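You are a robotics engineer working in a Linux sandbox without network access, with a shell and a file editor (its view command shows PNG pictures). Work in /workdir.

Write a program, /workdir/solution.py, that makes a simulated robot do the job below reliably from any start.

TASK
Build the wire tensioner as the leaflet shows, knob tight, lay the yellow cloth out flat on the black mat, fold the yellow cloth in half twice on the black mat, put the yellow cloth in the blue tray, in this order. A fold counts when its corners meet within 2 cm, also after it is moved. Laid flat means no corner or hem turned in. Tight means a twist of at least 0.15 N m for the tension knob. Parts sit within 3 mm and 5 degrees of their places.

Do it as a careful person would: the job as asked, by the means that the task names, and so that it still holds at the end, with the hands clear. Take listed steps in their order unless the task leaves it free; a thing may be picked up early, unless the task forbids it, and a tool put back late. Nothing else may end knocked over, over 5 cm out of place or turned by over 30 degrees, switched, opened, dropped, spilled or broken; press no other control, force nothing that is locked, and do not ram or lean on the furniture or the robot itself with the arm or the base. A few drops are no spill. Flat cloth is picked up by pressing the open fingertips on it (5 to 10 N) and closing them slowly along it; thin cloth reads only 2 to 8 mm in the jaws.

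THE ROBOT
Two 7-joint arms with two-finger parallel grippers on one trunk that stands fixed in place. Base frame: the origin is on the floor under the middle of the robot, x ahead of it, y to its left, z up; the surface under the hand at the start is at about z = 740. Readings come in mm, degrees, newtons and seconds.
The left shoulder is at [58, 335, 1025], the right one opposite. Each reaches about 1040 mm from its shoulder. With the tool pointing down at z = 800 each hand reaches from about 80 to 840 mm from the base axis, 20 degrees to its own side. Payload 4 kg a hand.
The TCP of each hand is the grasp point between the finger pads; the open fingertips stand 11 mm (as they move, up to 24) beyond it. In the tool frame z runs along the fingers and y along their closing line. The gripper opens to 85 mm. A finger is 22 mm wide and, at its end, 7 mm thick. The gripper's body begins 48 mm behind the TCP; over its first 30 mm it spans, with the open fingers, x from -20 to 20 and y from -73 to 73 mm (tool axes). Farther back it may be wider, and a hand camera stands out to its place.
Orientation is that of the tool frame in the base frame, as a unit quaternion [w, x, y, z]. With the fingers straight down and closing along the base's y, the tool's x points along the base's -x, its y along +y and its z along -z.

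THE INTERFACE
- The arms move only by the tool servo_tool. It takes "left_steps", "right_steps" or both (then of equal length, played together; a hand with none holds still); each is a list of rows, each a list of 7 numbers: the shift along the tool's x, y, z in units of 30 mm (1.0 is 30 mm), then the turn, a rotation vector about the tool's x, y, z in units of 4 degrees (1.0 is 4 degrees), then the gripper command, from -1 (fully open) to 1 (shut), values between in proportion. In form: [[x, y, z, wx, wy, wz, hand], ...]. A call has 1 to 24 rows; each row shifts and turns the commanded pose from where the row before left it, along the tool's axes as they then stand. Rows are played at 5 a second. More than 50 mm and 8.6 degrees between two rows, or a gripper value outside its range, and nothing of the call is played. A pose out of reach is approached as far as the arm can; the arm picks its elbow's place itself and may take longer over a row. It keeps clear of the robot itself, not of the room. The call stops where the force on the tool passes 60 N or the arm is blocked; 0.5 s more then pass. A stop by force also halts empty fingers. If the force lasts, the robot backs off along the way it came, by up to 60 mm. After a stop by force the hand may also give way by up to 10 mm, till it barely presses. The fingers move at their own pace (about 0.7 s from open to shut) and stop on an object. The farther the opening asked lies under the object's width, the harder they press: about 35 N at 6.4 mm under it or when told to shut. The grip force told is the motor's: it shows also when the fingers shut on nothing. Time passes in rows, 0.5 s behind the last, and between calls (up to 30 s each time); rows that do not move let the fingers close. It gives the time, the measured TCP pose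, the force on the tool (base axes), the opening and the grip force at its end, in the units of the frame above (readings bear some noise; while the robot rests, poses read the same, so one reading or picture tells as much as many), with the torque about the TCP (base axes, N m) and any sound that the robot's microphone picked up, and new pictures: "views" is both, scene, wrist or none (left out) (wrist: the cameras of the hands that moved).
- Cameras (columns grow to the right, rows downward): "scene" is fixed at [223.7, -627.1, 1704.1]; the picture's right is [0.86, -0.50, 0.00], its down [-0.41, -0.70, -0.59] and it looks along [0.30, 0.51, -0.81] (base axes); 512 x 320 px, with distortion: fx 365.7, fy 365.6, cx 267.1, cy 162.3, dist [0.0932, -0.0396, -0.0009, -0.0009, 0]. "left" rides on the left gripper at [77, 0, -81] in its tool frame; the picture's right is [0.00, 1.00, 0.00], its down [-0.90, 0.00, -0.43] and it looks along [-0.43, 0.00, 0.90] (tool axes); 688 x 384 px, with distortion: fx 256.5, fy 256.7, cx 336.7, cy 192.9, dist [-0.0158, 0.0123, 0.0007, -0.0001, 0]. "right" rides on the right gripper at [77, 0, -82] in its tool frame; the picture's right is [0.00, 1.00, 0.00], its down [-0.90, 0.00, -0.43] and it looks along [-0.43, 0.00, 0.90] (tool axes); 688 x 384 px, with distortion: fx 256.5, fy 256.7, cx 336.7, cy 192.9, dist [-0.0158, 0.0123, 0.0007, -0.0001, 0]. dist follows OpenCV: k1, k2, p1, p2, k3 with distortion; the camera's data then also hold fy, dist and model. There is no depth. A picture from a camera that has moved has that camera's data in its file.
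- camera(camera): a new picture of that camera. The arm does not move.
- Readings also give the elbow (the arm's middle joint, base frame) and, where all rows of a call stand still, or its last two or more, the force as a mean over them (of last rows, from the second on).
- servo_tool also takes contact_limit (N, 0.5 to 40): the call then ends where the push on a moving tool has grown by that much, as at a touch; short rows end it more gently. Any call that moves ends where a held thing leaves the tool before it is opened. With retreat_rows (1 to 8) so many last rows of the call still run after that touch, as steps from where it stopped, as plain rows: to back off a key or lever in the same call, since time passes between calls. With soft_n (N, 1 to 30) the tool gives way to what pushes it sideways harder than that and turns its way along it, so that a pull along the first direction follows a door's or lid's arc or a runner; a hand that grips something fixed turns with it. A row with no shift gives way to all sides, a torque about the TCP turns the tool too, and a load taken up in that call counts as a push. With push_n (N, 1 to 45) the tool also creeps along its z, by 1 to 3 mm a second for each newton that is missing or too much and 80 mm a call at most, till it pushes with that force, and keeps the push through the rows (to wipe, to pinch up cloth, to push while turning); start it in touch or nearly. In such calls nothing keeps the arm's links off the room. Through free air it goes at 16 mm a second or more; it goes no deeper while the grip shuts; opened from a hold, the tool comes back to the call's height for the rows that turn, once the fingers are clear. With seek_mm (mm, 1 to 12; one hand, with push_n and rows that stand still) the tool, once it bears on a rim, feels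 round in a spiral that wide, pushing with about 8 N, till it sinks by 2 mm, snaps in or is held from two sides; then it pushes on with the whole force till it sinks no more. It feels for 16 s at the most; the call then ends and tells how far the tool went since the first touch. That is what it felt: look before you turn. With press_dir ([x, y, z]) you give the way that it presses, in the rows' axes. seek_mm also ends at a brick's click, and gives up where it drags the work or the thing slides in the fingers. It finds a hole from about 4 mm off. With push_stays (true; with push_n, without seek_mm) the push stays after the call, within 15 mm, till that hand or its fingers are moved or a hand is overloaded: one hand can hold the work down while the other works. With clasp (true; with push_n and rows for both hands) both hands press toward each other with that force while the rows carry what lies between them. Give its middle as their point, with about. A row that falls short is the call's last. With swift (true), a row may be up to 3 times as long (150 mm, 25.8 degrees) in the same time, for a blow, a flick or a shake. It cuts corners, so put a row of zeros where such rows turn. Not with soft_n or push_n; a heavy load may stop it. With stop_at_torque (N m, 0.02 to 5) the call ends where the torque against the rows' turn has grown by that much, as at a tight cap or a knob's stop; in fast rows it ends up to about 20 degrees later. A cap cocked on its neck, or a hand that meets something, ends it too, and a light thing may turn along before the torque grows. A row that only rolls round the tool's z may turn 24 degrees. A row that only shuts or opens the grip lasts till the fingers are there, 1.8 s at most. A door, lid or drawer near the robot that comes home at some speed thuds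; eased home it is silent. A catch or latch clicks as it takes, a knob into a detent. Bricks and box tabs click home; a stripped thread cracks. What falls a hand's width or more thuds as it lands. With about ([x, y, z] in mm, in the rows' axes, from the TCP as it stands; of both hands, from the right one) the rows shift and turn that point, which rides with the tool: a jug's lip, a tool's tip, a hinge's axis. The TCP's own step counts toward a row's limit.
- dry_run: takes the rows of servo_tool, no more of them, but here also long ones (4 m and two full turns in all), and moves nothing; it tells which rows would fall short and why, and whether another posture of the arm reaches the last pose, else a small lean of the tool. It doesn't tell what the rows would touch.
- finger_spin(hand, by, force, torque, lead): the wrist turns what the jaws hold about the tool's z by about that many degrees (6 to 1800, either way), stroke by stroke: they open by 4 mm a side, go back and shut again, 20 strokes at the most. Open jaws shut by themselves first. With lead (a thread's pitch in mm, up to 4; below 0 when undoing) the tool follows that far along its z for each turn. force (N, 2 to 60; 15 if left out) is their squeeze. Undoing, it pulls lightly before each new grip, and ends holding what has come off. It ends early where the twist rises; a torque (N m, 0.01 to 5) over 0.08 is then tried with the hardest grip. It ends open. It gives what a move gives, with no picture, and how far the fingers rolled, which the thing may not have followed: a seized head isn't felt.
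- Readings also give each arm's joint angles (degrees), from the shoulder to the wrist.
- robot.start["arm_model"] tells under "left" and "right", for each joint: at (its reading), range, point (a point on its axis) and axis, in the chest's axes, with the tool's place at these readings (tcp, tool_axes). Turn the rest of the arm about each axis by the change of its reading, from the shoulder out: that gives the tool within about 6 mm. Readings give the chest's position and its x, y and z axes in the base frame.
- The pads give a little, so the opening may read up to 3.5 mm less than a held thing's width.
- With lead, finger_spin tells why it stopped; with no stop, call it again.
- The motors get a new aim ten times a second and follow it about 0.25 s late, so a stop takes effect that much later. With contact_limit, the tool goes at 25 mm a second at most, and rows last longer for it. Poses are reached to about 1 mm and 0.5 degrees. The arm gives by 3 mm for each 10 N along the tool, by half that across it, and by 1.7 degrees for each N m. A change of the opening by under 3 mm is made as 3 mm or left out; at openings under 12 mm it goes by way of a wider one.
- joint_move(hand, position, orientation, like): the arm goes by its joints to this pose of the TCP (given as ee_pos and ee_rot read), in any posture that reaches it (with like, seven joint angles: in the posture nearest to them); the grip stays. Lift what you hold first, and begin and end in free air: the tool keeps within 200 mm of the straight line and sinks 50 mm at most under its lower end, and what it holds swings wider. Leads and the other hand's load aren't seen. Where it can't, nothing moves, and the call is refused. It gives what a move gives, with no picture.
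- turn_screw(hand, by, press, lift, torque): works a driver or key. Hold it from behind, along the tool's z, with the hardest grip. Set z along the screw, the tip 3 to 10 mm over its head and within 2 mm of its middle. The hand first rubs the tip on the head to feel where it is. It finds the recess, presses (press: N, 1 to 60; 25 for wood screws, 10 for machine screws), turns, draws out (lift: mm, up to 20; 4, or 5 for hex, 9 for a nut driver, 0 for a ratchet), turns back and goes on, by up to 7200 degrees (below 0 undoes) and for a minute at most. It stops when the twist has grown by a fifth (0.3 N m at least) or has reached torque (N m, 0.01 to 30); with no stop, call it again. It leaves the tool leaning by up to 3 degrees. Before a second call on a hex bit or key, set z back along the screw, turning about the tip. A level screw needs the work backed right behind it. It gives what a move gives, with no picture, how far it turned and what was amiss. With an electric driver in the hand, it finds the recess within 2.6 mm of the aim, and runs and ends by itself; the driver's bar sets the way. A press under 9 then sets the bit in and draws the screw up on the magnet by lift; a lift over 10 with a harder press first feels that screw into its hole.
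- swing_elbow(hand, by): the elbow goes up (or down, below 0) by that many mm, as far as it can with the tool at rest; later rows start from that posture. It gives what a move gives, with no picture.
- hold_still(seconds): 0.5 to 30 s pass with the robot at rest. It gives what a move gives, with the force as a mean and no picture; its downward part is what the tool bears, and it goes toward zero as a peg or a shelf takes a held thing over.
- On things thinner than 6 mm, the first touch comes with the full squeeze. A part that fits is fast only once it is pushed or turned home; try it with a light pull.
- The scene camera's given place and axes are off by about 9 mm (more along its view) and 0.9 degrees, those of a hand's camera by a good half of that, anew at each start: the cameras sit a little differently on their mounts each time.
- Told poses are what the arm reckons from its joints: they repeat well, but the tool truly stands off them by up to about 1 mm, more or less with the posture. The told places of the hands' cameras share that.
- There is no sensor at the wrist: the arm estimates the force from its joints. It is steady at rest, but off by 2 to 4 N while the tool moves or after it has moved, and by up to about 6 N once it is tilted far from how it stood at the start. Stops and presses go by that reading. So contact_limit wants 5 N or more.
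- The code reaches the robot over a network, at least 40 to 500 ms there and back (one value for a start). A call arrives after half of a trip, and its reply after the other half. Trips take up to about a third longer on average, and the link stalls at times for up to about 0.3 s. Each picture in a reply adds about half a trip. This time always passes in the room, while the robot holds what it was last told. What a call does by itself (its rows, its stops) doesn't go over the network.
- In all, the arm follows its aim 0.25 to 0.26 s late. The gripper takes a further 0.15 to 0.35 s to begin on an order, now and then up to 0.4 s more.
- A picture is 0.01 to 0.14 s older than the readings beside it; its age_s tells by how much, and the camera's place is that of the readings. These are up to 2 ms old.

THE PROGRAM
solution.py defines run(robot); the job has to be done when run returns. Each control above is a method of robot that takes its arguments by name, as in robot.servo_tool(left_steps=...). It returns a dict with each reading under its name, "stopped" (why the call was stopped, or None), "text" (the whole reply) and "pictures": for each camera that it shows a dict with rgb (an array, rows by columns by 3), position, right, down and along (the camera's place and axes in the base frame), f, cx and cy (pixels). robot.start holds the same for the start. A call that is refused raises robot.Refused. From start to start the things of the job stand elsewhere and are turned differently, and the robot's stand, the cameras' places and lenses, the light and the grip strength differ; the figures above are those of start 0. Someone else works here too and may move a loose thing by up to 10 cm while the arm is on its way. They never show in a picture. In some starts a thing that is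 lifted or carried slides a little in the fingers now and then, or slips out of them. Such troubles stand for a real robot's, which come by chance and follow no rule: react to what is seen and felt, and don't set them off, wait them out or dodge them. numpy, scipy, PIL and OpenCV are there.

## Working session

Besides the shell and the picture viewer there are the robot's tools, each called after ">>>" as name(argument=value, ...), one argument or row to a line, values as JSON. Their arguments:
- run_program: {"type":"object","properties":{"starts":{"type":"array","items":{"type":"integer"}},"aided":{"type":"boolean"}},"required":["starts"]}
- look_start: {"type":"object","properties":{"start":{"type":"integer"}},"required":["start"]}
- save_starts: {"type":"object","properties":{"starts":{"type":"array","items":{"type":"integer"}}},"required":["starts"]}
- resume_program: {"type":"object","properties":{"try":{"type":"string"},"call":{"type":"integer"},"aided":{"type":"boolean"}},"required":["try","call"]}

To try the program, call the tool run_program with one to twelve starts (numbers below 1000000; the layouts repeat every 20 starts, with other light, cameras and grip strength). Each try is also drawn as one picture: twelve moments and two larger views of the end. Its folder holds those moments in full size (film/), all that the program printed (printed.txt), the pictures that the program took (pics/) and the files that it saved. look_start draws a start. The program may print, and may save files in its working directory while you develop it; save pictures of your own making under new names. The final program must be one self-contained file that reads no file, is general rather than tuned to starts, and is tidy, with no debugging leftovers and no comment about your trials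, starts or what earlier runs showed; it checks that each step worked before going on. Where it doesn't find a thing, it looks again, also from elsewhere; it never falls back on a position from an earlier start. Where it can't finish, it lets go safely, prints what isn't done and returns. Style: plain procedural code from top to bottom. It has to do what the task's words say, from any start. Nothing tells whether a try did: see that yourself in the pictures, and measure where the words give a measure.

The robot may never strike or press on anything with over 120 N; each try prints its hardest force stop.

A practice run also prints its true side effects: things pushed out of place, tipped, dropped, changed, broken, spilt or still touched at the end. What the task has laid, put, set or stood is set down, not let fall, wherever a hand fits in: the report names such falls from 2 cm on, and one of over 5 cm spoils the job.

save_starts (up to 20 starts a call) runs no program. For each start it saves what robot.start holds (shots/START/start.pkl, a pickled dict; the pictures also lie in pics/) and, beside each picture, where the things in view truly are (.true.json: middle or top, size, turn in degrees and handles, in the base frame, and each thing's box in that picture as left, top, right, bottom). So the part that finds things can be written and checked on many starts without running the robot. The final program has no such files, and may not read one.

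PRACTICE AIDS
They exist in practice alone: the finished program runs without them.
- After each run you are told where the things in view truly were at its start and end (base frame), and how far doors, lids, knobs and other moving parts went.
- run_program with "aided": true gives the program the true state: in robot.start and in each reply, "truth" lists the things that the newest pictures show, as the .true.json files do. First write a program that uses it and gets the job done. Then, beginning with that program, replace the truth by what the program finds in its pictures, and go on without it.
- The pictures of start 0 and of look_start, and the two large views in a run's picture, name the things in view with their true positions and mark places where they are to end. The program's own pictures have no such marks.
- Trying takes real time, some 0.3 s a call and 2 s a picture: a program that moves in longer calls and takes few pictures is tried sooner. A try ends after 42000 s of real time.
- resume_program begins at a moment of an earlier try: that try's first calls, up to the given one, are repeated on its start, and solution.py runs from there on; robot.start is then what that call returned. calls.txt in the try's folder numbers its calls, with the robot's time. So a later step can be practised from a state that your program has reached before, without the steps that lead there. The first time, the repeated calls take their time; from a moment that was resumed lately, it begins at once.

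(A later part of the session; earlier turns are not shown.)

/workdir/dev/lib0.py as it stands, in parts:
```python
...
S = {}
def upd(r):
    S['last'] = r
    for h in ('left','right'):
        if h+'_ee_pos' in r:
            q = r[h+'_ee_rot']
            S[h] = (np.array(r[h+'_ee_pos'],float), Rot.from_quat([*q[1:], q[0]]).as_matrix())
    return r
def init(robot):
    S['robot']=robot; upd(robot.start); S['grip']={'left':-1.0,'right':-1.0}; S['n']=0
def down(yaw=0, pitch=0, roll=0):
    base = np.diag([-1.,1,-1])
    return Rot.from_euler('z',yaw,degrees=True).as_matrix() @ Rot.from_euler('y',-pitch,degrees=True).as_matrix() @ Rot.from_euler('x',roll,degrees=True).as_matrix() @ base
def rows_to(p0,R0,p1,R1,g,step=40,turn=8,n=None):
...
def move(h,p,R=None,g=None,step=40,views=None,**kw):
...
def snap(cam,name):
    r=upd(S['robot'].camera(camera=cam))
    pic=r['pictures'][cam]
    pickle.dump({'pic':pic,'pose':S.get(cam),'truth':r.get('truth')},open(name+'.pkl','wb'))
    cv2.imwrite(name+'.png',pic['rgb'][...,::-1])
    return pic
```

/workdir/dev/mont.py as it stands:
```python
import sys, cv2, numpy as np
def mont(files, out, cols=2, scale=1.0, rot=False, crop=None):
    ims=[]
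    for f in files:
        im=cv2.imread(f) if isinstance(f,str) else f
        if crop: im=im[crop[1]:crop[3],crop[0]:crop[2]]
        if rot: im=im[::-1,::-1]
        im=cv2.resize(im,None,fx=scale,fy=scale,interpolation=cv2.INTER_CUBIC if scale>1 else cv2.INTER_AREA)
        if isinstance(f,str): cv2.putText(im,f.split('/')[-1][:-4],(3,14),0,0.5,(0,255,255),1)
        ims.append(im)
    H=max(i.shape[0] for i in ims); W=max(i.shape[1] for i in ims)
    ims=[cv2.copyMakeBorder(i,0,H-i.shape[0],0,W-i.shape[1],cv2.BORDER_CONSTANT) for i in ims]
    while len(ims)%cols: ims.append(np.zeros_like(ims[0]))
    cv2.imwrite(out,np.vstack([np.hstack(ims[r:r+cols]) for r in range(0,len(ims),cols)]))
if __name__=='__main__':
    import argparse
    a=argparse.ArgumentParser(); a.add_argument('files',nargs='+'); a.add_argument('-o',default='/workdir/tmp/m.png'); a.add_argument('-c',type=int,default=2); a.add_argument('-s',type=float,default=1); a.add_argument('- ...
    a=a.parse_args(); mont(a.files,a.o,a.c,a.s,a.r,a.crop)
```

>>> run_program(
  starts=[1],
)

```text
start 1: the program ran to its end; ended at 73 s after 51 calls; force stops 0; side effects: none; picture: runs/003_start1/film.png
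truly, at the start (base frame, mm): tensioner foot middle [402.0, -233.0, 791.0], turned -157.0 degrees; pressure disc middle [393.0, -350.0, 744.0], turned 137.0 degrees; felt pad middle [288.0, -354.0, 745.0], turned 46.0 degrees; felt pad middle [550.0, -394.0, 745.0], turned 79.0 degrees; pressure disc middle [550.0, -464.0, 744.0], turned 156.0 degrees; buffer sleeve middle [527.0, -237.0, 751.0], turned 157.0 degrees; thrust collar middle [288.0, -413.0, 744.0], turned -134.0 degrees; tension knob middle [431.0, -470.0, 748.0], turned 67.0 degrees; yellow cloth middle [593.0, 425.0, 760.0], its own corners [[636.0, 494.0, 781.0], [523.0, 507.0, 745.0], [524.0, 354.0, 776.0], [641.0, 344.0, 745.0]], 24% lying open; black mat top [445.0, 50.0, 742.0], turned -90.0 degrees; tray top [377.0, 417.0, 744.0], turned -89.0 degrees; white tub middle [592.0, 426.0, 760.0], turned -90.0 degrees; tensioner leaflet middle [781.0, -292.0, 873.0], turned -92.0 degrees; blue tray middle [377.0, 417.0, 752.0], turned -89.0 degrees
truly, at the end (base frame, mm): tensioner foot middle [402.0, -233.0, 791.0], turned -157.0 degrees; pressure disc middle [393.0, -350.0, 744.0], turned 137.0 degrees; felt pad middle [288.0, -354.0, 745.0], turned 46.0 degrees; felt pad middle [550.0, -394.0, 745.0], turned 79.0 degrees; pressure disc middle [550.0, -464.0, 744.0], turned 156.0 degrees; buffer sleeve middle [527.0, -237.0, 751.0], turned 157.0 degrees; thrust collar middle [288.0, -413.0, 744.0], turned -134.0 degrees; tension knob middle [431.0, -470.0, 748.0], turned 67.0 degrees; yellow cloth middle [593.0, 425.0, 760.0], its own corners [[636.0, 494.0, 781.0], [523.0, 507.0, 745.0], [524.0, 354.0, 776.0], [641.0, 344.0, 745.0]], 24% lying open; black mat top [445.0, 50.0, 742.0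], turned -90.0 degrees; tray top [377.0, 417.0, 744.0], turned -89.0 degrees; blue tray middle [377.0, 417.0, 752.0], turned -89.0 degrees; tensioner leaflet middle [781.0, -292.0, 873.0], turned -92.0 degrees; white tub middle [592.0, 426.0, 760.0], turned -90.0 degrees
e row's line, as far along as the tool got
1 0.0 29.8 [0.2, 0.1, -2.2] ([449.8, 100.3, 766.2], [-0.1, 0.4, 1.1]) [449.9, 100.2, 766.2] [0.1, 0.3, 0.9]
time_s: 64.0
left_ee_pos: [449.9, 100.2, 766.2]
left_ee_rot: [-0.001, -0.003, 1.0, 0.0]
left_force: [0.1, 0.3, 0.9]
left_mean force: [0.0, 0.34, 0.93]
left_ft_torque: [0.14, -0.12, -0.06]
left_finger_gap: 0.0
left_gripper_force: 29.8
left_joint angles: [8.1, 47.8, -34.7, 104.0, 39.8, 41.1, 114.5]
left_elbow: [367.1, 293.2, 1309.9]
right_ee_pos: [491.9, -232.2, 1069.4]
right_ee_rot: [0.001, 0.0, 1.0, 0.001]
right_force: [0.2, -0.3, 0.0]
right_mean force: [0.22, -0.24, -0.03]
right_ft_torque: [0.11, -0.05, 0.07]
right_finger_gap: 85.1
right_gripper_force: 0.2
right_joint angles: [-25.3, 30.6, -64.7, 78.7, 27.4, 87.4, 142.7]
right_elbow: [245.1, -428.0, 1390.1]
chest position: [-0.0, -0.0, 1024.7]
chest axes: [[1.0, 0.0, 0.0], [0.0, 1.0, 0.0], [0.0, 0.0, 1.0]]
['stopped', 'text', 'time_s', 'left_ee_pos', 'left_ee_rot', 'left_force', 'left_mean force', 'left_ft_torque', 'left_finger_gap', 'left_gripper_force', 'left_joint angles', 'left_elbow', 'right_ee_pos', 'right_ee_rot', 'right_force', 'right_mean force', 'right_ft_torque', 'right_finger_gap', 'right_gripper_force', 'right_joint angles', 'right_elbow', 'chest position', 'chest axes', 'pictures']
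{'stopped': None, 'text': 'left hand would fall short: row 1 (row 1: joint 6, 7 at its end (1 is at the shoulder); short by 2.0 mm and 88.0 degrees; another posture of the arm reaches the last pose)', 'left hand would fall short': 'row 1 (row 1: joint 6, 7 at its end (1 is at the shoulder); short by 2.0 mm and 88.0 degrees; another posture of the arm reaches the last pose)', 'pictures': {}}
{'stopped': None, 'text': 'every row is in reach', 'every row is in reach': '', 'pictures': {}}
time_s: 73.2
left_ee_pos: [450.0, 99.9, 899.9]
left_ee_rot: [-0.002, 1.0, 0.0, -0.002]
left_force: [0.2, -0.1, -0.9]
left_ft_torque: [0.19, -0.01, -0.21]
left_finger_gap: 0.0
left_gripper_force: 29.5
left_joint angles: [53.3, 30.9, 34.2, 98.7, -20.0, 56.9, -11.8]
left_elbow: [196.3, 158.1, 1384.0]
right_ee_pos: [491.9, -232.2, 1069.4]
right_ee_rot: [0.001, 0.0, 1.0, 0.001]
right_force: [1.1, -0.8, 0.2]
right_ft_torque: [0.22, 0.08, 0.12]
right_finger_gap: 85.1
right_gripper_force: 0.0
right_joint angles: [-25.3, 30.6, -64.7, 78.7, 27.4, 87.4, 142.7]
right_elbow: [245.1, -428.0, 1390.1]
chest position: [-0.0, -0.0, 1024.7]
chest axes: [[1.0, 0.0, 0.0], [0.0, 1.0, 0.0], [0.0, 0.0, 1.0]]
```

```bash
cd /workdir; cat $(ls -d runs/* | tail -1)/printed.txt | cut -c1-900 | head -40
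```

```text
still [449.7, 100.2, 799.9] [0.001, 0.001, 1.0, 0.0] [0.4, 0.5, 0.1]
still [449.7, 100.2, 800.0] [0.001, 0.001, 1.0, 0.0] [0.4, 0.6, 0.1]
still [449.7, 100.2, 800.0] [0.001, 0.001, 1.0, 0.0] [0.4, 0.5, 0.1]
still [449.7, 100.2, 800.0] [0.001, 0.001, 1.0, 0.0] [0.4, 0.4, 0.0]
0.3mm [449.7, 100.2, 800.0]
0.3mm [449.7, 100.2, 800.0]
0.3mm [448.6, 100.1, 800.1]
stopped stopped in row 14 (left hand): the force on the tool changed by as much as was asked; the commanded pose now lies on the row's line, as far along as the tool got
-1 85.1 0.3 [-0.5, 0.3, 0.8] ([450.3, 100.2, 753.0], [-0.1, 1.1, 1.5]) [450.3, 100.2, 753.0] [0.0, 1.1, 1.3]
stopped stopped in row 11 (left hand): the force on the tool changed by as much as was asked; the commanded pose now lies on the row's line, as far along as the tool got
-0.6 68.4 0.5 [-0.4, 0.9, -0.5] ([449.1, 99.5, 759.0], [-0.7, 1.0, 1.2]) [449.2, 99.7, 759.0] [-0.6, 0.9, 0.8]
stopped stopped in row 9 (left hand): the force on the tool changed by as much as was asked; the commanded pose now lies on the row's line, as far along as the tool got
-0.3 55.3 0.0 [-0.4, 0.4, -0.9] ([450.4, 100.2, 762.1], [-1.2, 0.6, 1.9]) [450.6, 100.1, 762.1] [-0.9, 0.3, 1.3]
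stopped stopped in row 8 (left hand): the force on the tool changed by as much as was asked; the commanded pose now lies on the row's line, as far along as the tool got
0 42.4 0.1 [-1.3, -0.2, -0.7] ([449.7, 100.4, 764.5], [-1.1, -0.1, 1.3]) [449.7, 100.4, 764.5] [-1.1, 0.2, 1.1]
stopped stopped in row 7 (left hand): the force on the tool changed by as much as was asked; the commanded pose now lies on the row's line, as far along as the tool got
0.2 34.4 0.1 [-0.8, 0.1, -0.9] ([450.1, 99.7, 765.3], [-0.5, 0.2, 1.6]) [450.2, 99.7, 765.3] [-0.3, 0.2, 1.4]
stopped stopped in row 7 (left hand): the force on the tool changed by as much as was asked; the commanded pose now lies on the row's line, as far along as the tool got
0.4 25.6 0.1 [0.1, -0.1, -0.3] ([450.5, 100.3, 766.2], [-0.3, 0.5, 1.4]) [450.6, 100.3, 766.2] [-0.2, 0.3, 1.1]
stopped stopped in row 6 (left hand): the force on the tool changed by as much as was asked; the commanded pose now lies on the row's line, as far along as the tool got
0.6 17.7 0.1 [-0.1, -0.1, -1.3] ([450.4, 99.9, 766.5], [0.1, -0.1, 1.3]) [450.4, 99.9, 766.5] [0.3, -0.1, 1.0]
stopped stopped in row 7 (left hand): the force on the tool changed by as much as was asked; the commanded pose now lies on the row's line, as far along as the tool got
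0.8 8.7 0.0 [0.0, 0.1, -0.6] ([449.6, 99.4, 766.6], [0.0, 0.7, 1.3]) [449.7, 99.5, 766.6] [0.1, 0.6, 1.1]
stopped stopped in row 7 (left hand): the force on the tool changed by as much as was asked; the commanded pose now lies on the row's line, as far along as the tool got
1 0.0 29.8 [0.2, 0.1, -2.2] ([449.8, 100.3, 766.2], [-0.1, 0.4, 1.1]) [449.9, 100.2, 766.2] [0.1, 0.3, 0.9]
time_s: 64.0
left_ee_pos: [449.9, 100.2, 766.2]
left_ee_rot: [-0.001, -0.003, 1.0, 0.0]
left_force: [0.1, 0.3, 0.9]
left_mean force: [0.0, 0.34, 0.93]
left_ft_torque: [0.14, -0.12, -0.06]
left_finger_gap: 0.0
left_gripper_force: 29.8
left_joint angles: [8.1, 47.8, -34.7, 104.0, 39.8, 41.1, 114.5]
left_elbow: [367.1, 293.2, 1309.9]
right_ee_pos: [491.9, -232.2, 1069.4]
right_ee_rot: [0.001, 0.0, 1.0, 0.001]
right_force: [0.2, -0.3, 0.0]
right_mean force: [0.22, -0.24, -0.03]
right_ft_torque: [0.11, -0.05, 0.07]
```

```bash
cd /workdir/dev && cat >> lib0.py <<'EOF'
def things(r):
    t=r.get('truth') or []
    if isinstance(t,dict): t=t['things']
    T={}
    for x in t: T.setdefault(x['name'],[]).append(x)
    return T
def cloth(cam='scene',name=None):
    snap(cam,name or 'tmp')
    c=things(S['last']).get('yellow cloth',[None])[0]
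    print(name,c and {k:v for k,v in c.items() if k not in('name','box','corners')}, 'gaps',S['last'].get('left_finger_gap'),S['last'].get('right_finger_gap'),'t',S['last'].get('time_s'),round(time.time()-T0))
    return c
def grip(h,g,n=1):
    g0=S['grip'][h]; S['grip'][h]=g
    return upd(S['robot'].servo_tool(**{h+'_steps':[[0,0,0,0,0,0,float(g0+(g-g0)*(i+1)/n)] for i in range(n)]}))
def move2(pl,Rl,pr,Rr,step=40,**kw):
    n=max(len(rows_to(*S['left'],np.array(pl,float),Rl,0,step)),len(rows_to(*S['right'],np.array(pr,float),Rr,0,step)))
    a=rows_to(*S['left'],np.array(pl,float),Rl,S['grip']['left'],n=n); b=rows_to(*S['right'],np.array(pr,float),Rr,S['grip']['right'],n=n)
    for i in range(0,n,24):
        r=upd(S['robot'].servo_tool(left_steps=a[i:i+24],right_steps=b[i:i+24],**kw))
        if r['stopped']: print('stopped',r['stopped']); break
    return r
def gcmd(gap): return 1-gap/42.5
T0=time.time()
EOF
cat > e3.py <<'EOF'
def run(robot):
    init(robot)
    T=things(robot.start)
    c=np.array(T['yellow cloth'][0]['centre']); m=np.array(T['black mat'][0]['top'])
    move('left',[c[0],c[1],880],down(),g=gcmd(60))
    r=move('left',[c[0],c[1],785],down(),step=10); print(r['left_force'])
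    snap('left','a0')
    r=grip('left',1,5); print(r['left_finger_gap'],r['left_force'])
    snap('left','a1')
    move('left',[c[0],c[1],900],step=20)
    cloth('scene','a2')
    move('left',[c[0],c[1],1130],step=25)
    move('left',[m[0],m[1]+100,1130],step=30)
    cloth('scene','a3')
    move('right',[m[0],m[1]-200,1000],down(90,50))
    cloth('right','a4')
    move('left',[m[0],m[1]+180,1000],step=25)
    cloth('right','a5')
    move('right',[m[0],m[1]-330,1100],down(90,30))
    move('left',[m[0],m[1]-100,790],step=20)
    cloth('scene','a6')
    grip('left',-0.5)
    move('left',[m[0],m[1]-100,900])
    move('left',[m[0]+30,m[1],1000])
    cloth('left','a7')
EOF
cat lib0.py e3.py > ../solution.py
cat > /workdir/dev/last.sh <<'EOF'
#!/bin/bash
ls -d /workdir/runs/* | tail -${1:-1} | head -1
EOF
chmod +x last.sh
```

```text
(no output)
```

>>> run_program(
  starts=[1],
  aided=true,
)

```text
start 1: the program ran to its end; ended at 53 s after 21 calls; force stops 0; side effects: none; picture: runs/004_start1/film.png
truly, at the start (base frame, mm): tensioner foot middle [402.0, -233.0, 791.0], turned -157.0 degrees; pressure disc middle [393.0, -350.0, 744.0], turned 137.0 degrees; felt pad middle [288.0, -354.0, 745.0], turned 46.0 degrees; felt pad middle [550.0, -394.0, 745.0], turned 79.0 degrees; pressure disc middle [550.0, -464.0, 744.0], turned 156.0 degrees; buffer sleeve middle [527.0, -237.0, 751.0], turned 157.0 degrees; thrust collar middle [288.0, -413.0, 744.0], turned -134.0 degrees; tension knob middle [431.0, -470.0, 748.0], turned 67.0 degrees; yellow cloth middle [593.0, 425.0, 760.0], its own corners [[636.0, 494.0, 781.0], [523.0, 507.0, 745.0], [524.0, 354.0, 776.0], [641.0, 344.0, 745.0]], 24% lying open; black mat top [445.0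, 50.0, 742.0], turned -90.0 degrees; tray top [377.0, 417.0, 744.0], turned -89.0 degrees; white tub middle [592.0, 426.0, 760.0], turned -90.0 degrees; tensioner leaflet middle [781.0, -292.0, 873.0], turned -92.0 degrees; blue tray middle [377.0, 417.0, 752.0], turned -89.0 degrees
truly, at the end (base frame, mm): tensioner foot middle [402.0, -233.0, 791.0], turned -157.0 degrees; pressure disc middle [393.0, -350.0, 744.0], turned 137.0 degrees; felt pad middle [288.0, -354.0, 745.0], turned 46.0 degrees; felt pad middle [550.0, -394.0, 745.0], turned 79.0 degrees; pressure disc middle [550.0, -464.0, 744.0], turned 156.0 degrees; buffer sleeve middle [527.0, -237.0, 751.0], turned 157.0 degrees; thrust collar middle [288.0, -413.0, 744.0], turned -134.0 degrees; tension knob middle [431.0, -470.0, 748.0], turned 67.0 degrees; yellow cloth middle [452.0, 31.0, 755.0], its own corners [[531.0, 191.0, 747.0], [347.0, 137.0, 743.0], [464.0, 56.0, 743.0], [451.0, -1.0, 743.0]], 37% lying open; black mat top [445.0, 50.0, 742.0], turned -90.0 degrees; tray top [377.0, 417.0, 744.0], turned -89.0 degrees; tensioner leaflet middle [781.0, -292.0, 873.0], turned -92.0 degrees
[-0.2, 0.0, -0.7]
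3.2 [-0.6, -0.2, -0.5]
a2 {'centre': [604.0, 433.0, 806.0], 'top_z': 889.0, 'own_corners': [[649.0, 506.0, 769.0], [528.0, 477.0, 745.0], [613.0, 393.0, 745.0], [621.0, 374.0, 768.0]], 'lies_open': 0.19} gaps None None t None 102
a3 {'centre': [451.0, 145.0, 1008.0], 'top_z': 1118.0, 'own_corners': [[490.0, 187.0, 840.0], [408.0, 189.0, 882.0], [469.0, 129.0, 959.0], [450.0, 114.0, 989.0]], 'lies_open': 0.15} gaps None None t None 119
a4 {'centre': [451.0, 147.0, 1008.0], 'top_z': 1118.0, 'own_corners': [[489.0, 197.0, 841.0], [408.0, 192.0, 882.0], [466.0, 131.0, 959.0], [450.0, 116.0, 989.0]], 'lies_open': 0.15} gaps None None t None 128
a5 {'centre': [447.0, 227.0, 880.0], 'top_z': 989.0, 'own_corners': [[491.0, 268.0, 747.0], [402.0, 268.0, 753.0], [463.0, 212.0, 830.0], [447.0, 200.0, 860.0]], 'lies_open': 0.14} gaps None None t None 134
a6 {'centre': [449.0, 23.0, 754.0], 'top_z': 780.0, 'own_corners': [[538.0, 167.0, 744.0], [346.0, 135.0, 743.0], [459.0, 49.0, 743.0], [447.0, -7.0, 747.0]], 'lies_open': 0.36} gaps None None t None 148
a7 {'centre': [452.0, 31.0, 755.0], 'top_z': 792.0, 'own_corners': [[531.0, 191.0, 747.0], [347.0, 137.0, 743.0], [464.0, 56.0, 743.0], [451.0, -1.0, 743.0]], 'lies_open': 0.37} gaps None None t None 156
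```

```bash
cd $(/workdir/dev/last.sh); python3 ../../dev/mont.py a?.png -c 2 -s 1
```

```text
(no output)
```

View /workdir/tmp/m.png

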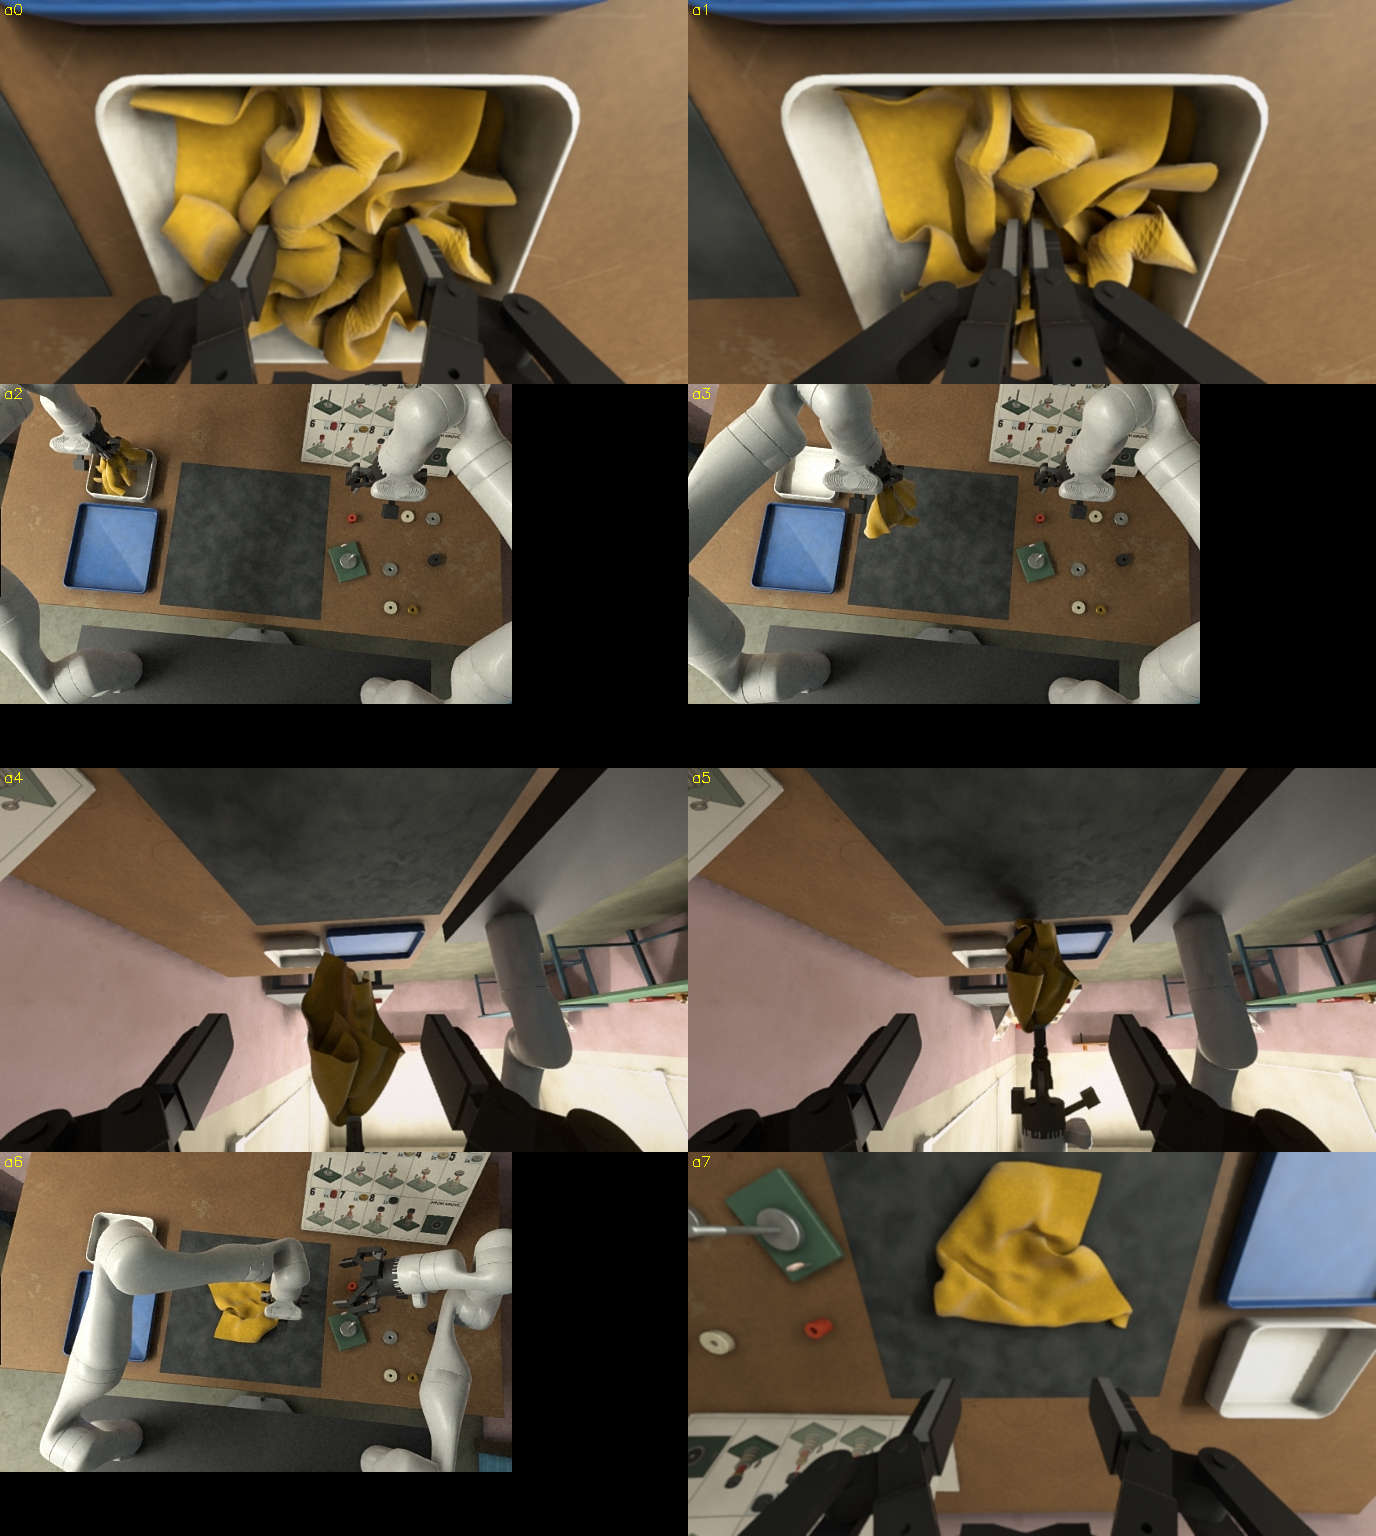

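```bash
cd /workdir
cd dev && cat >> lib0.py <<'EOF'
def project(pic,P):
    d=np.asarray(P,float)-pic['position']
    z=d@pic['along']; x=(d@pic['right'])/z; y=(d@pic['down'])/z
    k1,k2,p1,p2,k3=pic['dist']; r2=x*x+y*y; s=1+k1*r2+k2*r2*r2+k3*r2**3
    return np.stack([pic['f']*(x*s+2*p1*x*y+p2*(r2+2*x*x))+pic['cx'],pic['fy']*(y*s+p1*(r2+2*y*y)+2*p2*x*y)+pic['cy']],-1)
def topview(pic,c,half=260,z=744,res=1.0):
    # picture: up=+x, left=+y
    n=int(2*half/res); g=(np.arange(n)-n/2+0.5)*res
    X,Y=np.meshgrid(c[0]-g,c[1]-g,indexing='ij')
    uv=project(pic,np.stack([X,Y,np.full_like(X,z)],-1)).astype(np.float32)
    return cv2.remap(pic['rgb'],uv[...,0],uv[...,1],cv2.INTER_LINEAR)
def pinch(h,p,yaw,gap=40,push=7,n=8,R=None):
    R=down(yaw) if R is None else R
    tip=np.interp(gap,[0,17,25,34,42,55,68,85],[24.3,24.5,24.2,23.3,22.5,20.1,17,11])
    move(h,[p[0],p[1],830],R,g=gcmd(gap))
    move(h,[p[0],p[1],742+tip+6],R,step=20)
    rb=S['robot']; g0=S['grip'][h]
    r=upd(rb.servo_tool(**{h+'_steps':[[0,0,0,0,0,0,g0]]*3+[[0,0,0,0,0,0,float(g0+(1-g0)*(i+1)/n)] for i in range(n)]+[[0,0,0,0,0,0,1]]*2},push_n=push))
    S['grip'][h]=1.0
    print('pinch',h,r[h+'_ee_pos'],r[h+'_finger_gap'],r[h+'_force'],r['stopped'],r['time_s'])
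    return r
EOF
cat > e4.py <<'EOF'
def run(robot):
    init(robot); upd(robot.hold_still(seconds=0.5)); S['grip']['left']=-0.5
    m=np.array([445,50.])
    a=np.array([531,191.]); da=np.array([-0.5,-0.86]); b=np.array([347,137.]); db=np.array([0.75,-0.66])
    pinch('left',a+da*25,-20)
    snap('left','b0')
    move('left',[*(a+da*25),800],step=15); cloth('left','b1')
    move('left',[480,260,900],down(0),step=20)
    move('right',[400,0,950],down(0))
    c=cloth('right','b2')
EOF
cat lib0.py e4.py > ../solution.py
```

```text
(no output)
```

>>> resume_program(
  try="004_start1",
  call=21,
  aided=true,
)

```text
start 1: the program ran to its end; ended at 70 s after 10 calls; force stops 0; side effects: tn cloth is still touched; picture: runs/005_start1/film.png
truly, at the start (base frame, mm): tensioner foot middle [402.0, -233.0, 791.0], turned -157.0 degrees; pressure disc middle [393.0, -350.0, 744.0], turned 137.0 degrees; felt pad middle [288.0, -354.0, 745.0], turned 46.0 degrees; felt pad middle [550.0, -394.0, 745.0], turned 79.0 degrees; pressure disc middle [550.0, -464.0, 744.0], turned 156.0 degrees; buffer sleeve middle [527.0, -237.0, 751.0], turned 157.0 degrees; thrust collar middle [288.0, -413.0, 744.0], turned -134.0 degrees; tension knob middle [431.0, -470.0, 748.0], turned 67.0 degrees; yellow cloth middle [593.0, 425.0, 760.0], its own corners [[636.0, 494.0, 781.0], [523.0, 507.0, 745.0], [524.0, 354.0, 776.0], [641.0, 344.0, 745.0]], 24% lying open; black mat top [445.0, 50.0, 742.0], turned -90.0 degrees; tray top [377.0, 417.0, 744.0], turned -89.0 degrees; white tub middle [592.0, 426.0, 760.0], turned -90.0 degrees; tensioner leaflet middle [781.0, -292.0, 873.0], turned -92.0 degrees; blue tray middle [377.0, 417.0, 752.0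], turned -89.0 degrees
truly, at the end (base frame, mm): tensioner foot middle [402.0, -233.0, 791.0], turned -157.0 degrees; pressure disc middle [393.0, -350.0, 744.0], turned 137.0 degrees; felt pad middle [288.0, -354.0, 745.0], turned 46.0 degrees; felt pad middle [550.0, -394.0, 745.0], turned 79.0 degrees; pressure disc middle [550.0, -464.0, 744.0], turned 156.0 degrees; buffer sleeve middle [527.0, -237.0, 751.0], turned 157.0 degrees; yellow cloth middle [475.0, 153.0, 772.0], its own corners [[436.0, 294.0, 872.0], [308.0, 162.0, 743.0], [475.0, 186.0, 743.0], [483.0, 130.0, 748.0]], 38% lying open; black mat top [445.0, 50.0, 742.0], turned -90.0 degrees; tray top [377.0, 417.0, 744.0], turned -89.0 degrees; blue tray middle [377.0, 417.0, 752.0], turned -89.0 degrees; white tub middle [592.0, 426.0, 760.0], turned -90.0 degrees
pinch left [519.3, 167.0, 769.5] 1.1 [-0.9, -0.6, 6.0] None 62.7
b1 {'centre': [456.0, 39.0, 756.0], 'top_z': 791.0, 'own_corners': [[523.0, 211.0, 765.0], [345.0, 136.0, 743.0], [463.0, 64.0, 743.0], [452.0, 5.0, 743.0]], 'lies_open': 0.36} gaps None None t None 169
b2 {'centre': [475.0, 153.0, 772.0], 'top_z': 880.0, 'own_corners': [[436.0, 294.0, 871.0], [308.0, 162.0, 743.0], [475.0, 186.0, 743.0], [483.0, 130.0, 748.0]], 'lies_open': 0.38} gaps None None t None 182
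```

```bash
cd $(/workdir/dev/last.sh); pwd; python3 ../../dev/mont.py b?.png -c 2 -s 1
```

```text
/workdir/runs/005_start1
```

View /workdir/tmp/m.png

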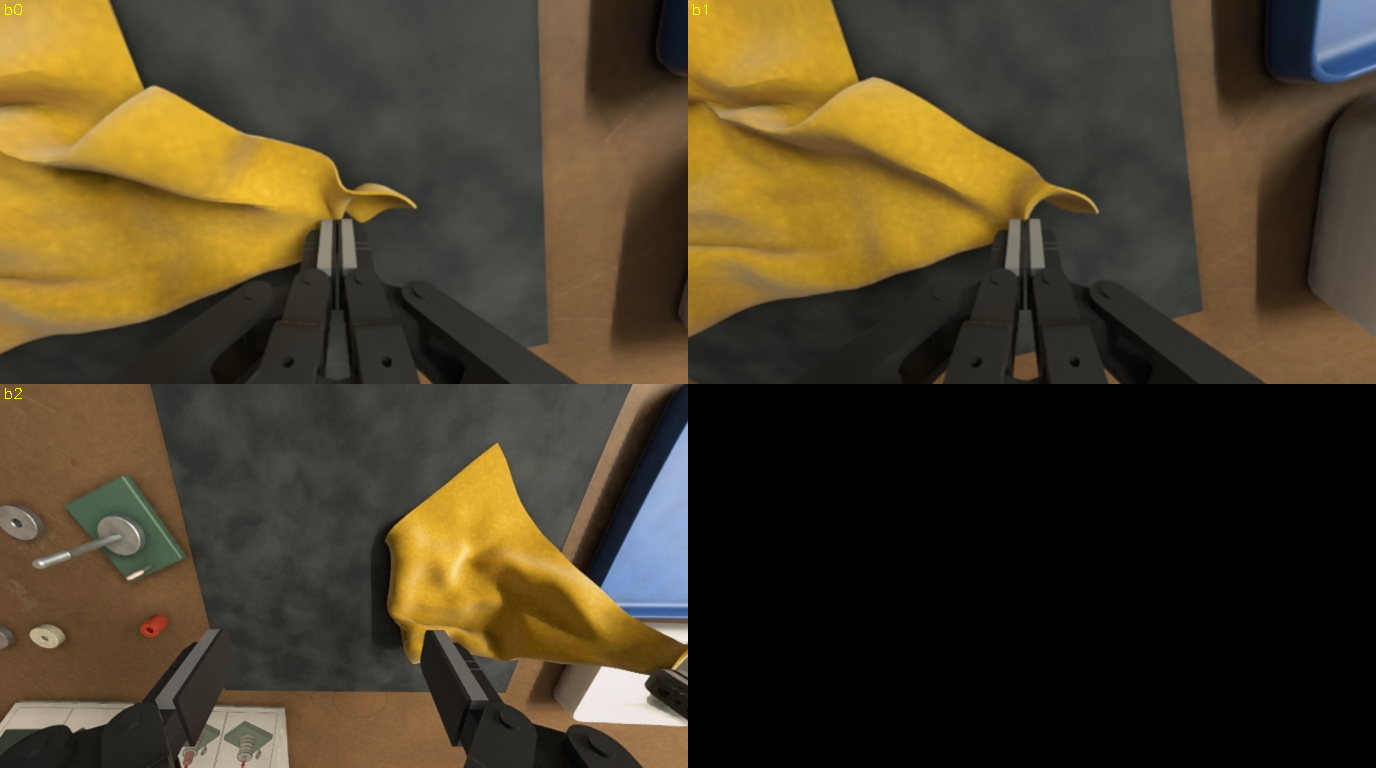

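```bash
cd /workdir/dev && cat > p1_core.py <<'EOF'
"""Build the wire tensioner, lay the cloth out flat, fold it twice and put it in the tray.

Lengths are in mm, angles in degrees and forces in newtons, all in the base frame.
A pose is [x, y, z, yaw, lean about x, lean about y]; all angles zero is fingers straight down.
"""
import cv2
import numpy as np
from scipy import ndimage
from scipy.optimize import least_squares
from scipy.spatial.transform import Rotation

HANDS = ("left", "right")
SIDE = {"left": 1, "right": -1}
DOWN = np.diag([-1.0, 1.0, -1.0])
CAMERA_OFFSET = 77.0

bot = None
arm = {hand: {"pose": np.zeros(6), "grip": -1.0, "mount": np.zeros(6)} for hand in HANDS}
world = {"table": 740.0, "mat_z": 742.0}


class Trouble(Exception):
    """A step that could not be done."""


# ---------------------------------------------------------------- geometry

def unit(v):
    v = np.asarray(v, float)
    return v / max(np.linalg.norm(v), 1e-9)


def heading(angle):
    return np.array([np.cos(np.radians(angle)), np.sin(np.radians(angle))])


def bearing(v):
    return float(np.degrees(np.arctan2(v[1], v[0])))


def wrap(angle, period=360.0):
    return (angle + period / 2) % period - period / 2


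def distance(a, b):
    return float(np.linalg.norm(np.asarray(a, float)[:2] - np.asarray(b, float)[:2]))


def pose_at(xy, z, yaw, lean=(0.0, 0.0)):
    return np.array([xy[0], xy[1], z, yaw, lean[0], lean[1]], float)


def lean_toward(direction, angle):
    """The lean that swings the fingertips toward a level direction."""
    d = unit(direction[:2])
    return angle * np.array([d[1], -d[0]])


def axes_of(pose):
    lean = Rotation.from_rotvec([pose[4], pose[5], 0.0], degrees=True)
    return (lean * Rotation.from_euler("z", pose[3], degrees=True)).as_matrix() @ DOWN


def pose_from(position, quaternion, near_yaw):
    axes = Rotation.from_quat([*quaternion[1:], quaternion[0]]).as_matrix()
    lean = lean_toward(axes[:, 2], np.degrees(np.arccos(np.clip(-axes[2, 2], -1, 1))))
    upright = Rotation.from_rotvec([*-lean, 0.0], degrees=True).as_matrix() @ axes
    return pose_at(position, position[2], near_yaw + wrap(bearing(-upright[:, 0]) - near_yaw), lean)


def tip_reach(gap):
    """How far the fingertips stand beyond the TCP at this opening."""
    return float(np.interp(gap, [0, 17, 25, 34, 42, 55, 68, 85], [24.3, 24.5, 24.2, 23.3, 22.5, 20.1, 17, 11]))


def grip_for(gap):
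    return float(np.clip(1 - gap / 42.5, -1, 1))


def wrist_yaws(hand, xy, yaw, period=180.0):
    """The yaws, a period apart, that the wrist reaches at this place; the nearest to its present one first."""
    middle = bearing([xy[0] - 58, xy[1] - 335 * SIDE[hand]]) + 165 * SIDE[hand]
    options = [yaw + k * period for k in range(-12, 13) if abs(yaw + k * period - middle) <= 150]
    return sorted(options, key=lambda option: abs(option - arm[hand]["pose"][3]))


# ---------------------------------------------------------------- motion

def note(reply):
    """Keep the readings of a reply."""
    for hand in HANDS:
        if hand + "_ee_pos" in reply:
            state = arm[hand]
            state["pose"] = pose_from(reply[hand + "_ee_pos"], reply[hand + "_ee_rot"], state["pose"][3])
            state["gap"] = reply[hand + "_finger_gap"]
            state["force"] = np.array(reply.get(hand + "_mean force", reply[hand + "_force"]), float)
            state["torque"] = np.array(reply[hand + "_ft_torque"], float)
            state["joints"] = np.array(reply[hand + "_joint angles"], float)
    return reply


def row_between(a, b, grip):
    axes = axes_of(a)
    turn = Rotation.from_matrix(axes.T @ axes_of(b)).as_rotvec(degrees=True)
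    return [float(v) for v in (*(axes.T @ (b[:3] - a[:3]) / 30), *(turn / 4), grip)]


def plan(paths, step):
    """Cut the hands' paths (equally many poses each) into equally many short steps."""
    tracks = {hand: [arm[hand]["pose"]] for hand in paths}
    for goals in zip(*paths.values()):
        moves = [np.asarray(goal, float) - tracks[hand][-1] for hand, goal in zip(paths, goals)]
        count = max(max(np.linalg.norm(m[:3]) / step, (abs(m[3]) + np.hypot(m[4], m[5])) / 8.3) for m in moves)
        count = max(1, int(np.ceil(count)))
        for hand, m in zip(paths, moves):
            start = tracks[hand][-1]
            tracks[hand] += [start + m * (k + 1) / count for k in range(count)]
    return tracks


def follow(paths, step=40.0, **options):
    """Move the hands along their paths together. Returns why the motion stopped, or None."""
    tracks = plan(paths, step)
    count = len(next(iter(tracks.values()))) - 1
    for first in range(0, count, 24):
        last = min(first + 24, count)
        steps = {}
        for hand, track in tracks.items():
            steps[hand + "_steps"] = [row_between(track[k], track[k + 1], arm[hand]["grip"]) for k in range(first, last)]
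            arm[hand]["pose"] = (track[first] + track[last]) / 2
        reply = note(bot.servo_tool(**steps, **options))
        if reply["stopped"]:
            return reply["stopped"]
    return None


def miss(hand, pose):
    """How far the hand is from a pose, a degree counted as a millimetre."""
    return float(np.linalg.norm(arm[hand]["pose"] - pose))


def go(hand, *path, step=40.0, within=4.0):
    """Move one hand through free air and make sure that it arrives."""
    stopped = follow({hand: path}, step)
    for _ in range(3):
        if stopped or miss(hand, path[-1]) <= within:
            break
        stopped = follow({hand: path[-1:]}, step)
    return miss(hand, path[-1]) <= max(within, 2.0)


def at_height(hand, z):
    pose = arm[hand]["pose"].copy()
    pose[2] = z
    return pose


def travel(hand, pose, height, **options):
    """Rise to at least this height, cross over and come down to the pose."""
    path = [at_height(hand, height)] if arm[hand]["pose"][2] < height - 3 else []
    if pose[2] < height:
        path.append(pose_at(pose, height, pose[3], pose[4:]))
    return go(hand, *path, pose, **options)


def set_jaws(gaps, rows=1, **options):
    """Bring the jaws to these openings, evenly over so many rows."""
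    steps = {}
    for hand, gap in gaps.items():
        grips = np.linspace(arm[hand]["grip"], grip_for(gap), rows + 1)[1:]
        steps[hand + "_steps"] = [[0.0] * 6 + [float(g)] for g in grips]
        arm[hand]["grip"] = grip_for(gap)
    return note(bot.servo_tool(**steps, **options))


def rest(seconds=0.5):
    return note(bot.hold_still(seconds=seconds))


def park_pose(hand):
    return pose_at([380, 430 * SIDE[hand]], 1060, 90 * SIDE[hand])


def reset_posture(hand):
    """Bring the arm by its joints to its parking pose, elbow up and wrist well inside its range."""
    pose = park_pose(hand)
    x, y, z, w = Rotation.from_matrix(axes_of(pose)).as_quat()
    arm[hand]["pose"] = pose
    note(bot.joint_move(hand=hand, position=[float(v) for v in pose[:3]], orientation=[w, x, y, z],
                        like=[-35, 12, -25, 98, 5, 72, 85]))


def park(hand):
    travel(hand, park_pose(hand), 960, step=48, within=15)


def feel_surface(hand, xy):
    """The height of the bare surface here, by a touch with the shut fingers."""
    yaw = arm[hand]["pose"][3]
    arm[hand]["grip"] = 1.0
    travel(hand, pose_at(xy, world["table"] + 45, yaw), 900)
    if not follow({hand: [pose_at(xy, world["table"] + 5, yaw)]}, 2.5, contact_limit=7):
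        raise Trouble("no surface under the hand")
    return arm[hand]["pose"][2] - tip_reach(0)


# ---------------------------------------------------------------- cameras

def shoot(hand):
    """A picture from a hand's camera, with the pose and opening that the hand had."""
    picture = dict(bot.camera(camera=hand)["pictures"][hand])
    picture.update(hand=hand, pose=arm[hand]["pose"].copy(), gap=arm[hand]["gap"])
    return picture


def camera_frame(picture, mount=None):
    """The camera's place and its axes (as columns), corrected for how it sits on its mount."""
    mount = arm[picture["hand"]]["mount"] if mount is None else mount
    axes = np.column_stack([picture["right"], picture["down"], picture["along"]])
    return picture["position"] + axes @ mount[:3], axes @ Rotation.from_rotvec(mount[3:], degrees=True).as_matrix()


def project(picture, points, mount=None):
    place, axes = camera_frame(picture, mount)
    seen = (np.asarray(points, float) - place) @ axes
    depth = np.maximum(seen[..., 2], 1.0)
    x, y = np.clip(seen[..., 0] / depth, -2, 2), np.clip(seen[..., 1] / depth, -2, 2)
    k1, k2, p1, p2, k3 = picture["dist"]
    r2 = x * x + y * y
    scale = 1 + r2 * (k1 + r2 * (k2 + r2 * k3))
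    u = x * scale + 2 * p1 * x * y + p2 * (r2 + 2 * x * x)
    v = y * scale + p1 * (r2 + 2 * y * y) + 2 * p2 * x * y
    return np.stack([picture["f"] * u + picture["cx"], picture["fy"] * v + picture["cy"]], -1)


def rays(picture, pixels, mount=None):
    """The camera's place and the directions in which it sees these pixels."""
    place, axes = camera_frame(picture, mount)
    lens = np.array([[picture["f"], 0, picture["cx"]], [0, picture["fy"], picture["cy"]], [0, 0, 1]])
    flat = cv2.undistortPoints(np.asarray(pixels, float).reshape(-1, 1, 2), lens, np.asarray(picture["dist"], float))
    return place, np.column_stack([flat.reshape(-1, 2), np.ones(len(flat))]) @ axes.T


def on_level(picture, pixels, z, mount=None):
    place, directions = rays(picture, pixels, mount)
    return place + directions * ((z - place[2]) / directions[:, 2])[:, None]


def with_z(points, z):
    points = np.asarray(points, float)
    return np.concatenate([points[..., :2], np.full(points.shape[:-1] + (1,), float(z))], -1)


def sample(image, pixels):
    pixels = np.asarray(pixels, np.float32)
    grid = pixels.reshape(-1, pixels.shape[-2], 2)
    values = cv2.remap(image, grid[..., 0], grid[..., 1], cv2.INTER_LINEAR)
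    return values.reshape(pixels.shape[:-1] + image.shape[2:])


def clear_of_fingers(picture):
    """1 where the hand's own fingers do not hide the picture."""
    height, width = picture["rgb"].shape[:2]
    mask = np.ones((height, width), np.float32)
    half = picture["gap"] / 2
    for side in (-1, 1):
        outline = [(half * 1.85 - 24, 196 + half * 0.6), (half * 2.15 + 42, 196 + half * 0.6),
                   (half * 3.3 + 70, 255 + half * 1.1), (half * 3.0 + 240, 345 + half * 0.4),
                   (half * 3.0 + 240, height), (half * 1.85 - 24, height)]
        cv2.fillPoly(mask, [np.int32([(picture["cx"] + side * u, v) for u, v in outline])], 0)
    mask[-32:, 200:-200] = 0
    mask[[0, -1]] = 0
    mask[:, [0, -1]] = 0
    return mask


def top_view(picture, centre, half, z, scale=1.0):
    """The level z seen from straight above: rows run along x, columns along y, scale mm apart.

    Returns the colours, where they are valid, and the place of the first pixel."""
    offsets = np.arange(-half, half + scale / 2, scale)
    grid = np.stack(np.meshgrid(centre[0] + offsets, centre[1] + offsets, indexing="ij"), -1)
    pixels = project(picture, with_z(grid, z))
    return sample(picture["rgb"].astype(np.float32), pixels), sample(clear_of_fingers(picture), pixels) > 0.99, grid[0, 0]


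def viewing_pose(xy, height, yaw, back=0.0):
    """The pose that holds the camera this high straight over a place, the tool tipped back by so much."""
    pose = pose_at(xy, height, yaw, lean_toward(heading(yaw), -back))
    pose[:3] -= axes_of(pose) @ [CAMERA_OFFSET, 0, -81]
    return pose
EOF
cat > dbg.py <<'EOF'


# ---------------------------------------------------------------- dev only
import pickle, time
np.set_printoptions(precision=1, suppress=True, linewidth=200)
DBG = {"n": 0, "truth": {}, "t0": time.time(), "time": 0}
_note = note
def note(reply):
    DBG["time"] = reply.get("time_s", DBG["time"]); DBG["reply"] = reply
    return _note(reply)
def truth_of(reply):
    t = reply.get("truth") or []
    if isinstance(t, dict): t = t["things"]
    T = {}
    for x in t: T.setdefault(x["name"], []).append(x)
    DBG["truth"].update(T)
    return T
def shoot(hand, tag=""):
    reply = bot.camera(camera=hand)
    picture = dict(reply["pictures"][hand])
    if hand != "scene":
        picture.update(hand=hand, pose=arm[hand]["pose"].copy(), gap=arm[hand]["gap"])
    import inspect
    DBG["n"] += 1
    name = "s%03d_%s_%s" % (DBG["n"], hand[0], tag or inspect.stack()[1].function)
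    T = truth_of(reply)
    meta = {k: v for k, v in picture.items() if k != "rgb"}
    pickle.dump({"pic": meta, "truth": T, "arm": arm, "world": world, "time": DBG["time"]}, open(name + ".pkl", "wb"))
    cv2.imwrite(name + ".png", picture["rgb"][..., ::-1])
    return picture
def log(*a):
    print("[%.0f|%.0f|s%d]" % (DBG["time"], time.time() - DBG["t0"], DBG["n"]), *a)
def tcloth():
    c = DBG["truth"].get("yellow cloth", [None])[0]
    return c and (np.array(c["own_corners"]), c["lies_open"], c["top_z"])
EOF
cat > e5.py <<'EOF'
def run(robot):
    global bot
    bot=robot; note(robot.start); truth_of(robot.start); T=DBG['truth']
    m=np.array(T['black mat'][0]['top'])
    for h in HANDS:
        reset_posture(h); log(h,arm[h]['pose'],arm[h]['joints'])
    for h in HANDS:
        s=SIDE[h]
        ok=go(h,viewing_pose([500,50*s],1200,60*s,20)); shoot(h,'wide'); log(ok,arm[h]['pose'],arm[h]['joints'])
        c=m[:2]+[0,20]
        for yaw,z in [(30,900),(120,900),(210,900),(280,900),(280,810),(190,810),(100,810)]:
            ok=go(h,pose_at(c,z,yaw*s)); shoot(h,'cal'); log(ok,arm[h]['pose'],arm[h]['joints'])
        log(feel_surface(h,c)); shoot(h,'shut'); arm[h]['grip']=-1
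        if h=='left': park(h)
    h='right'
    for dx,dy in [(-90,-270),(90,-270),(90,-460),(-90,-460)]:
        ok=travel(h,viewing_pose(m[:2]+[dx,dy],1070,-90,15),950); shoot(h,'survey'); log(ok,arm[h]['pose'],arm[h]['joints'])
    for n in ['pressure disc','felt pad','buffer sleeve','thrust collar','tension knob']:
        for t in list(T[n])[:1]:
            c=np.array(t['centre'])
            ok=travel(h,viewing_pose(c,965,-30),884); shoot(h,'close'); log(n,ok)
    c=np.array(T['tensioner foot'][0]['centre'])
    for yaw in (-30,-120):
        travel(h,pose_at(c,905,yaw),905); shoot(h,'foot')
    travel(h,viewing_pose(c,986,-120),905); shoot(h,'foot')
EOF
cat p1_core.py dbg.py e5.py > ../solution.py
```

```text
(no output)
```

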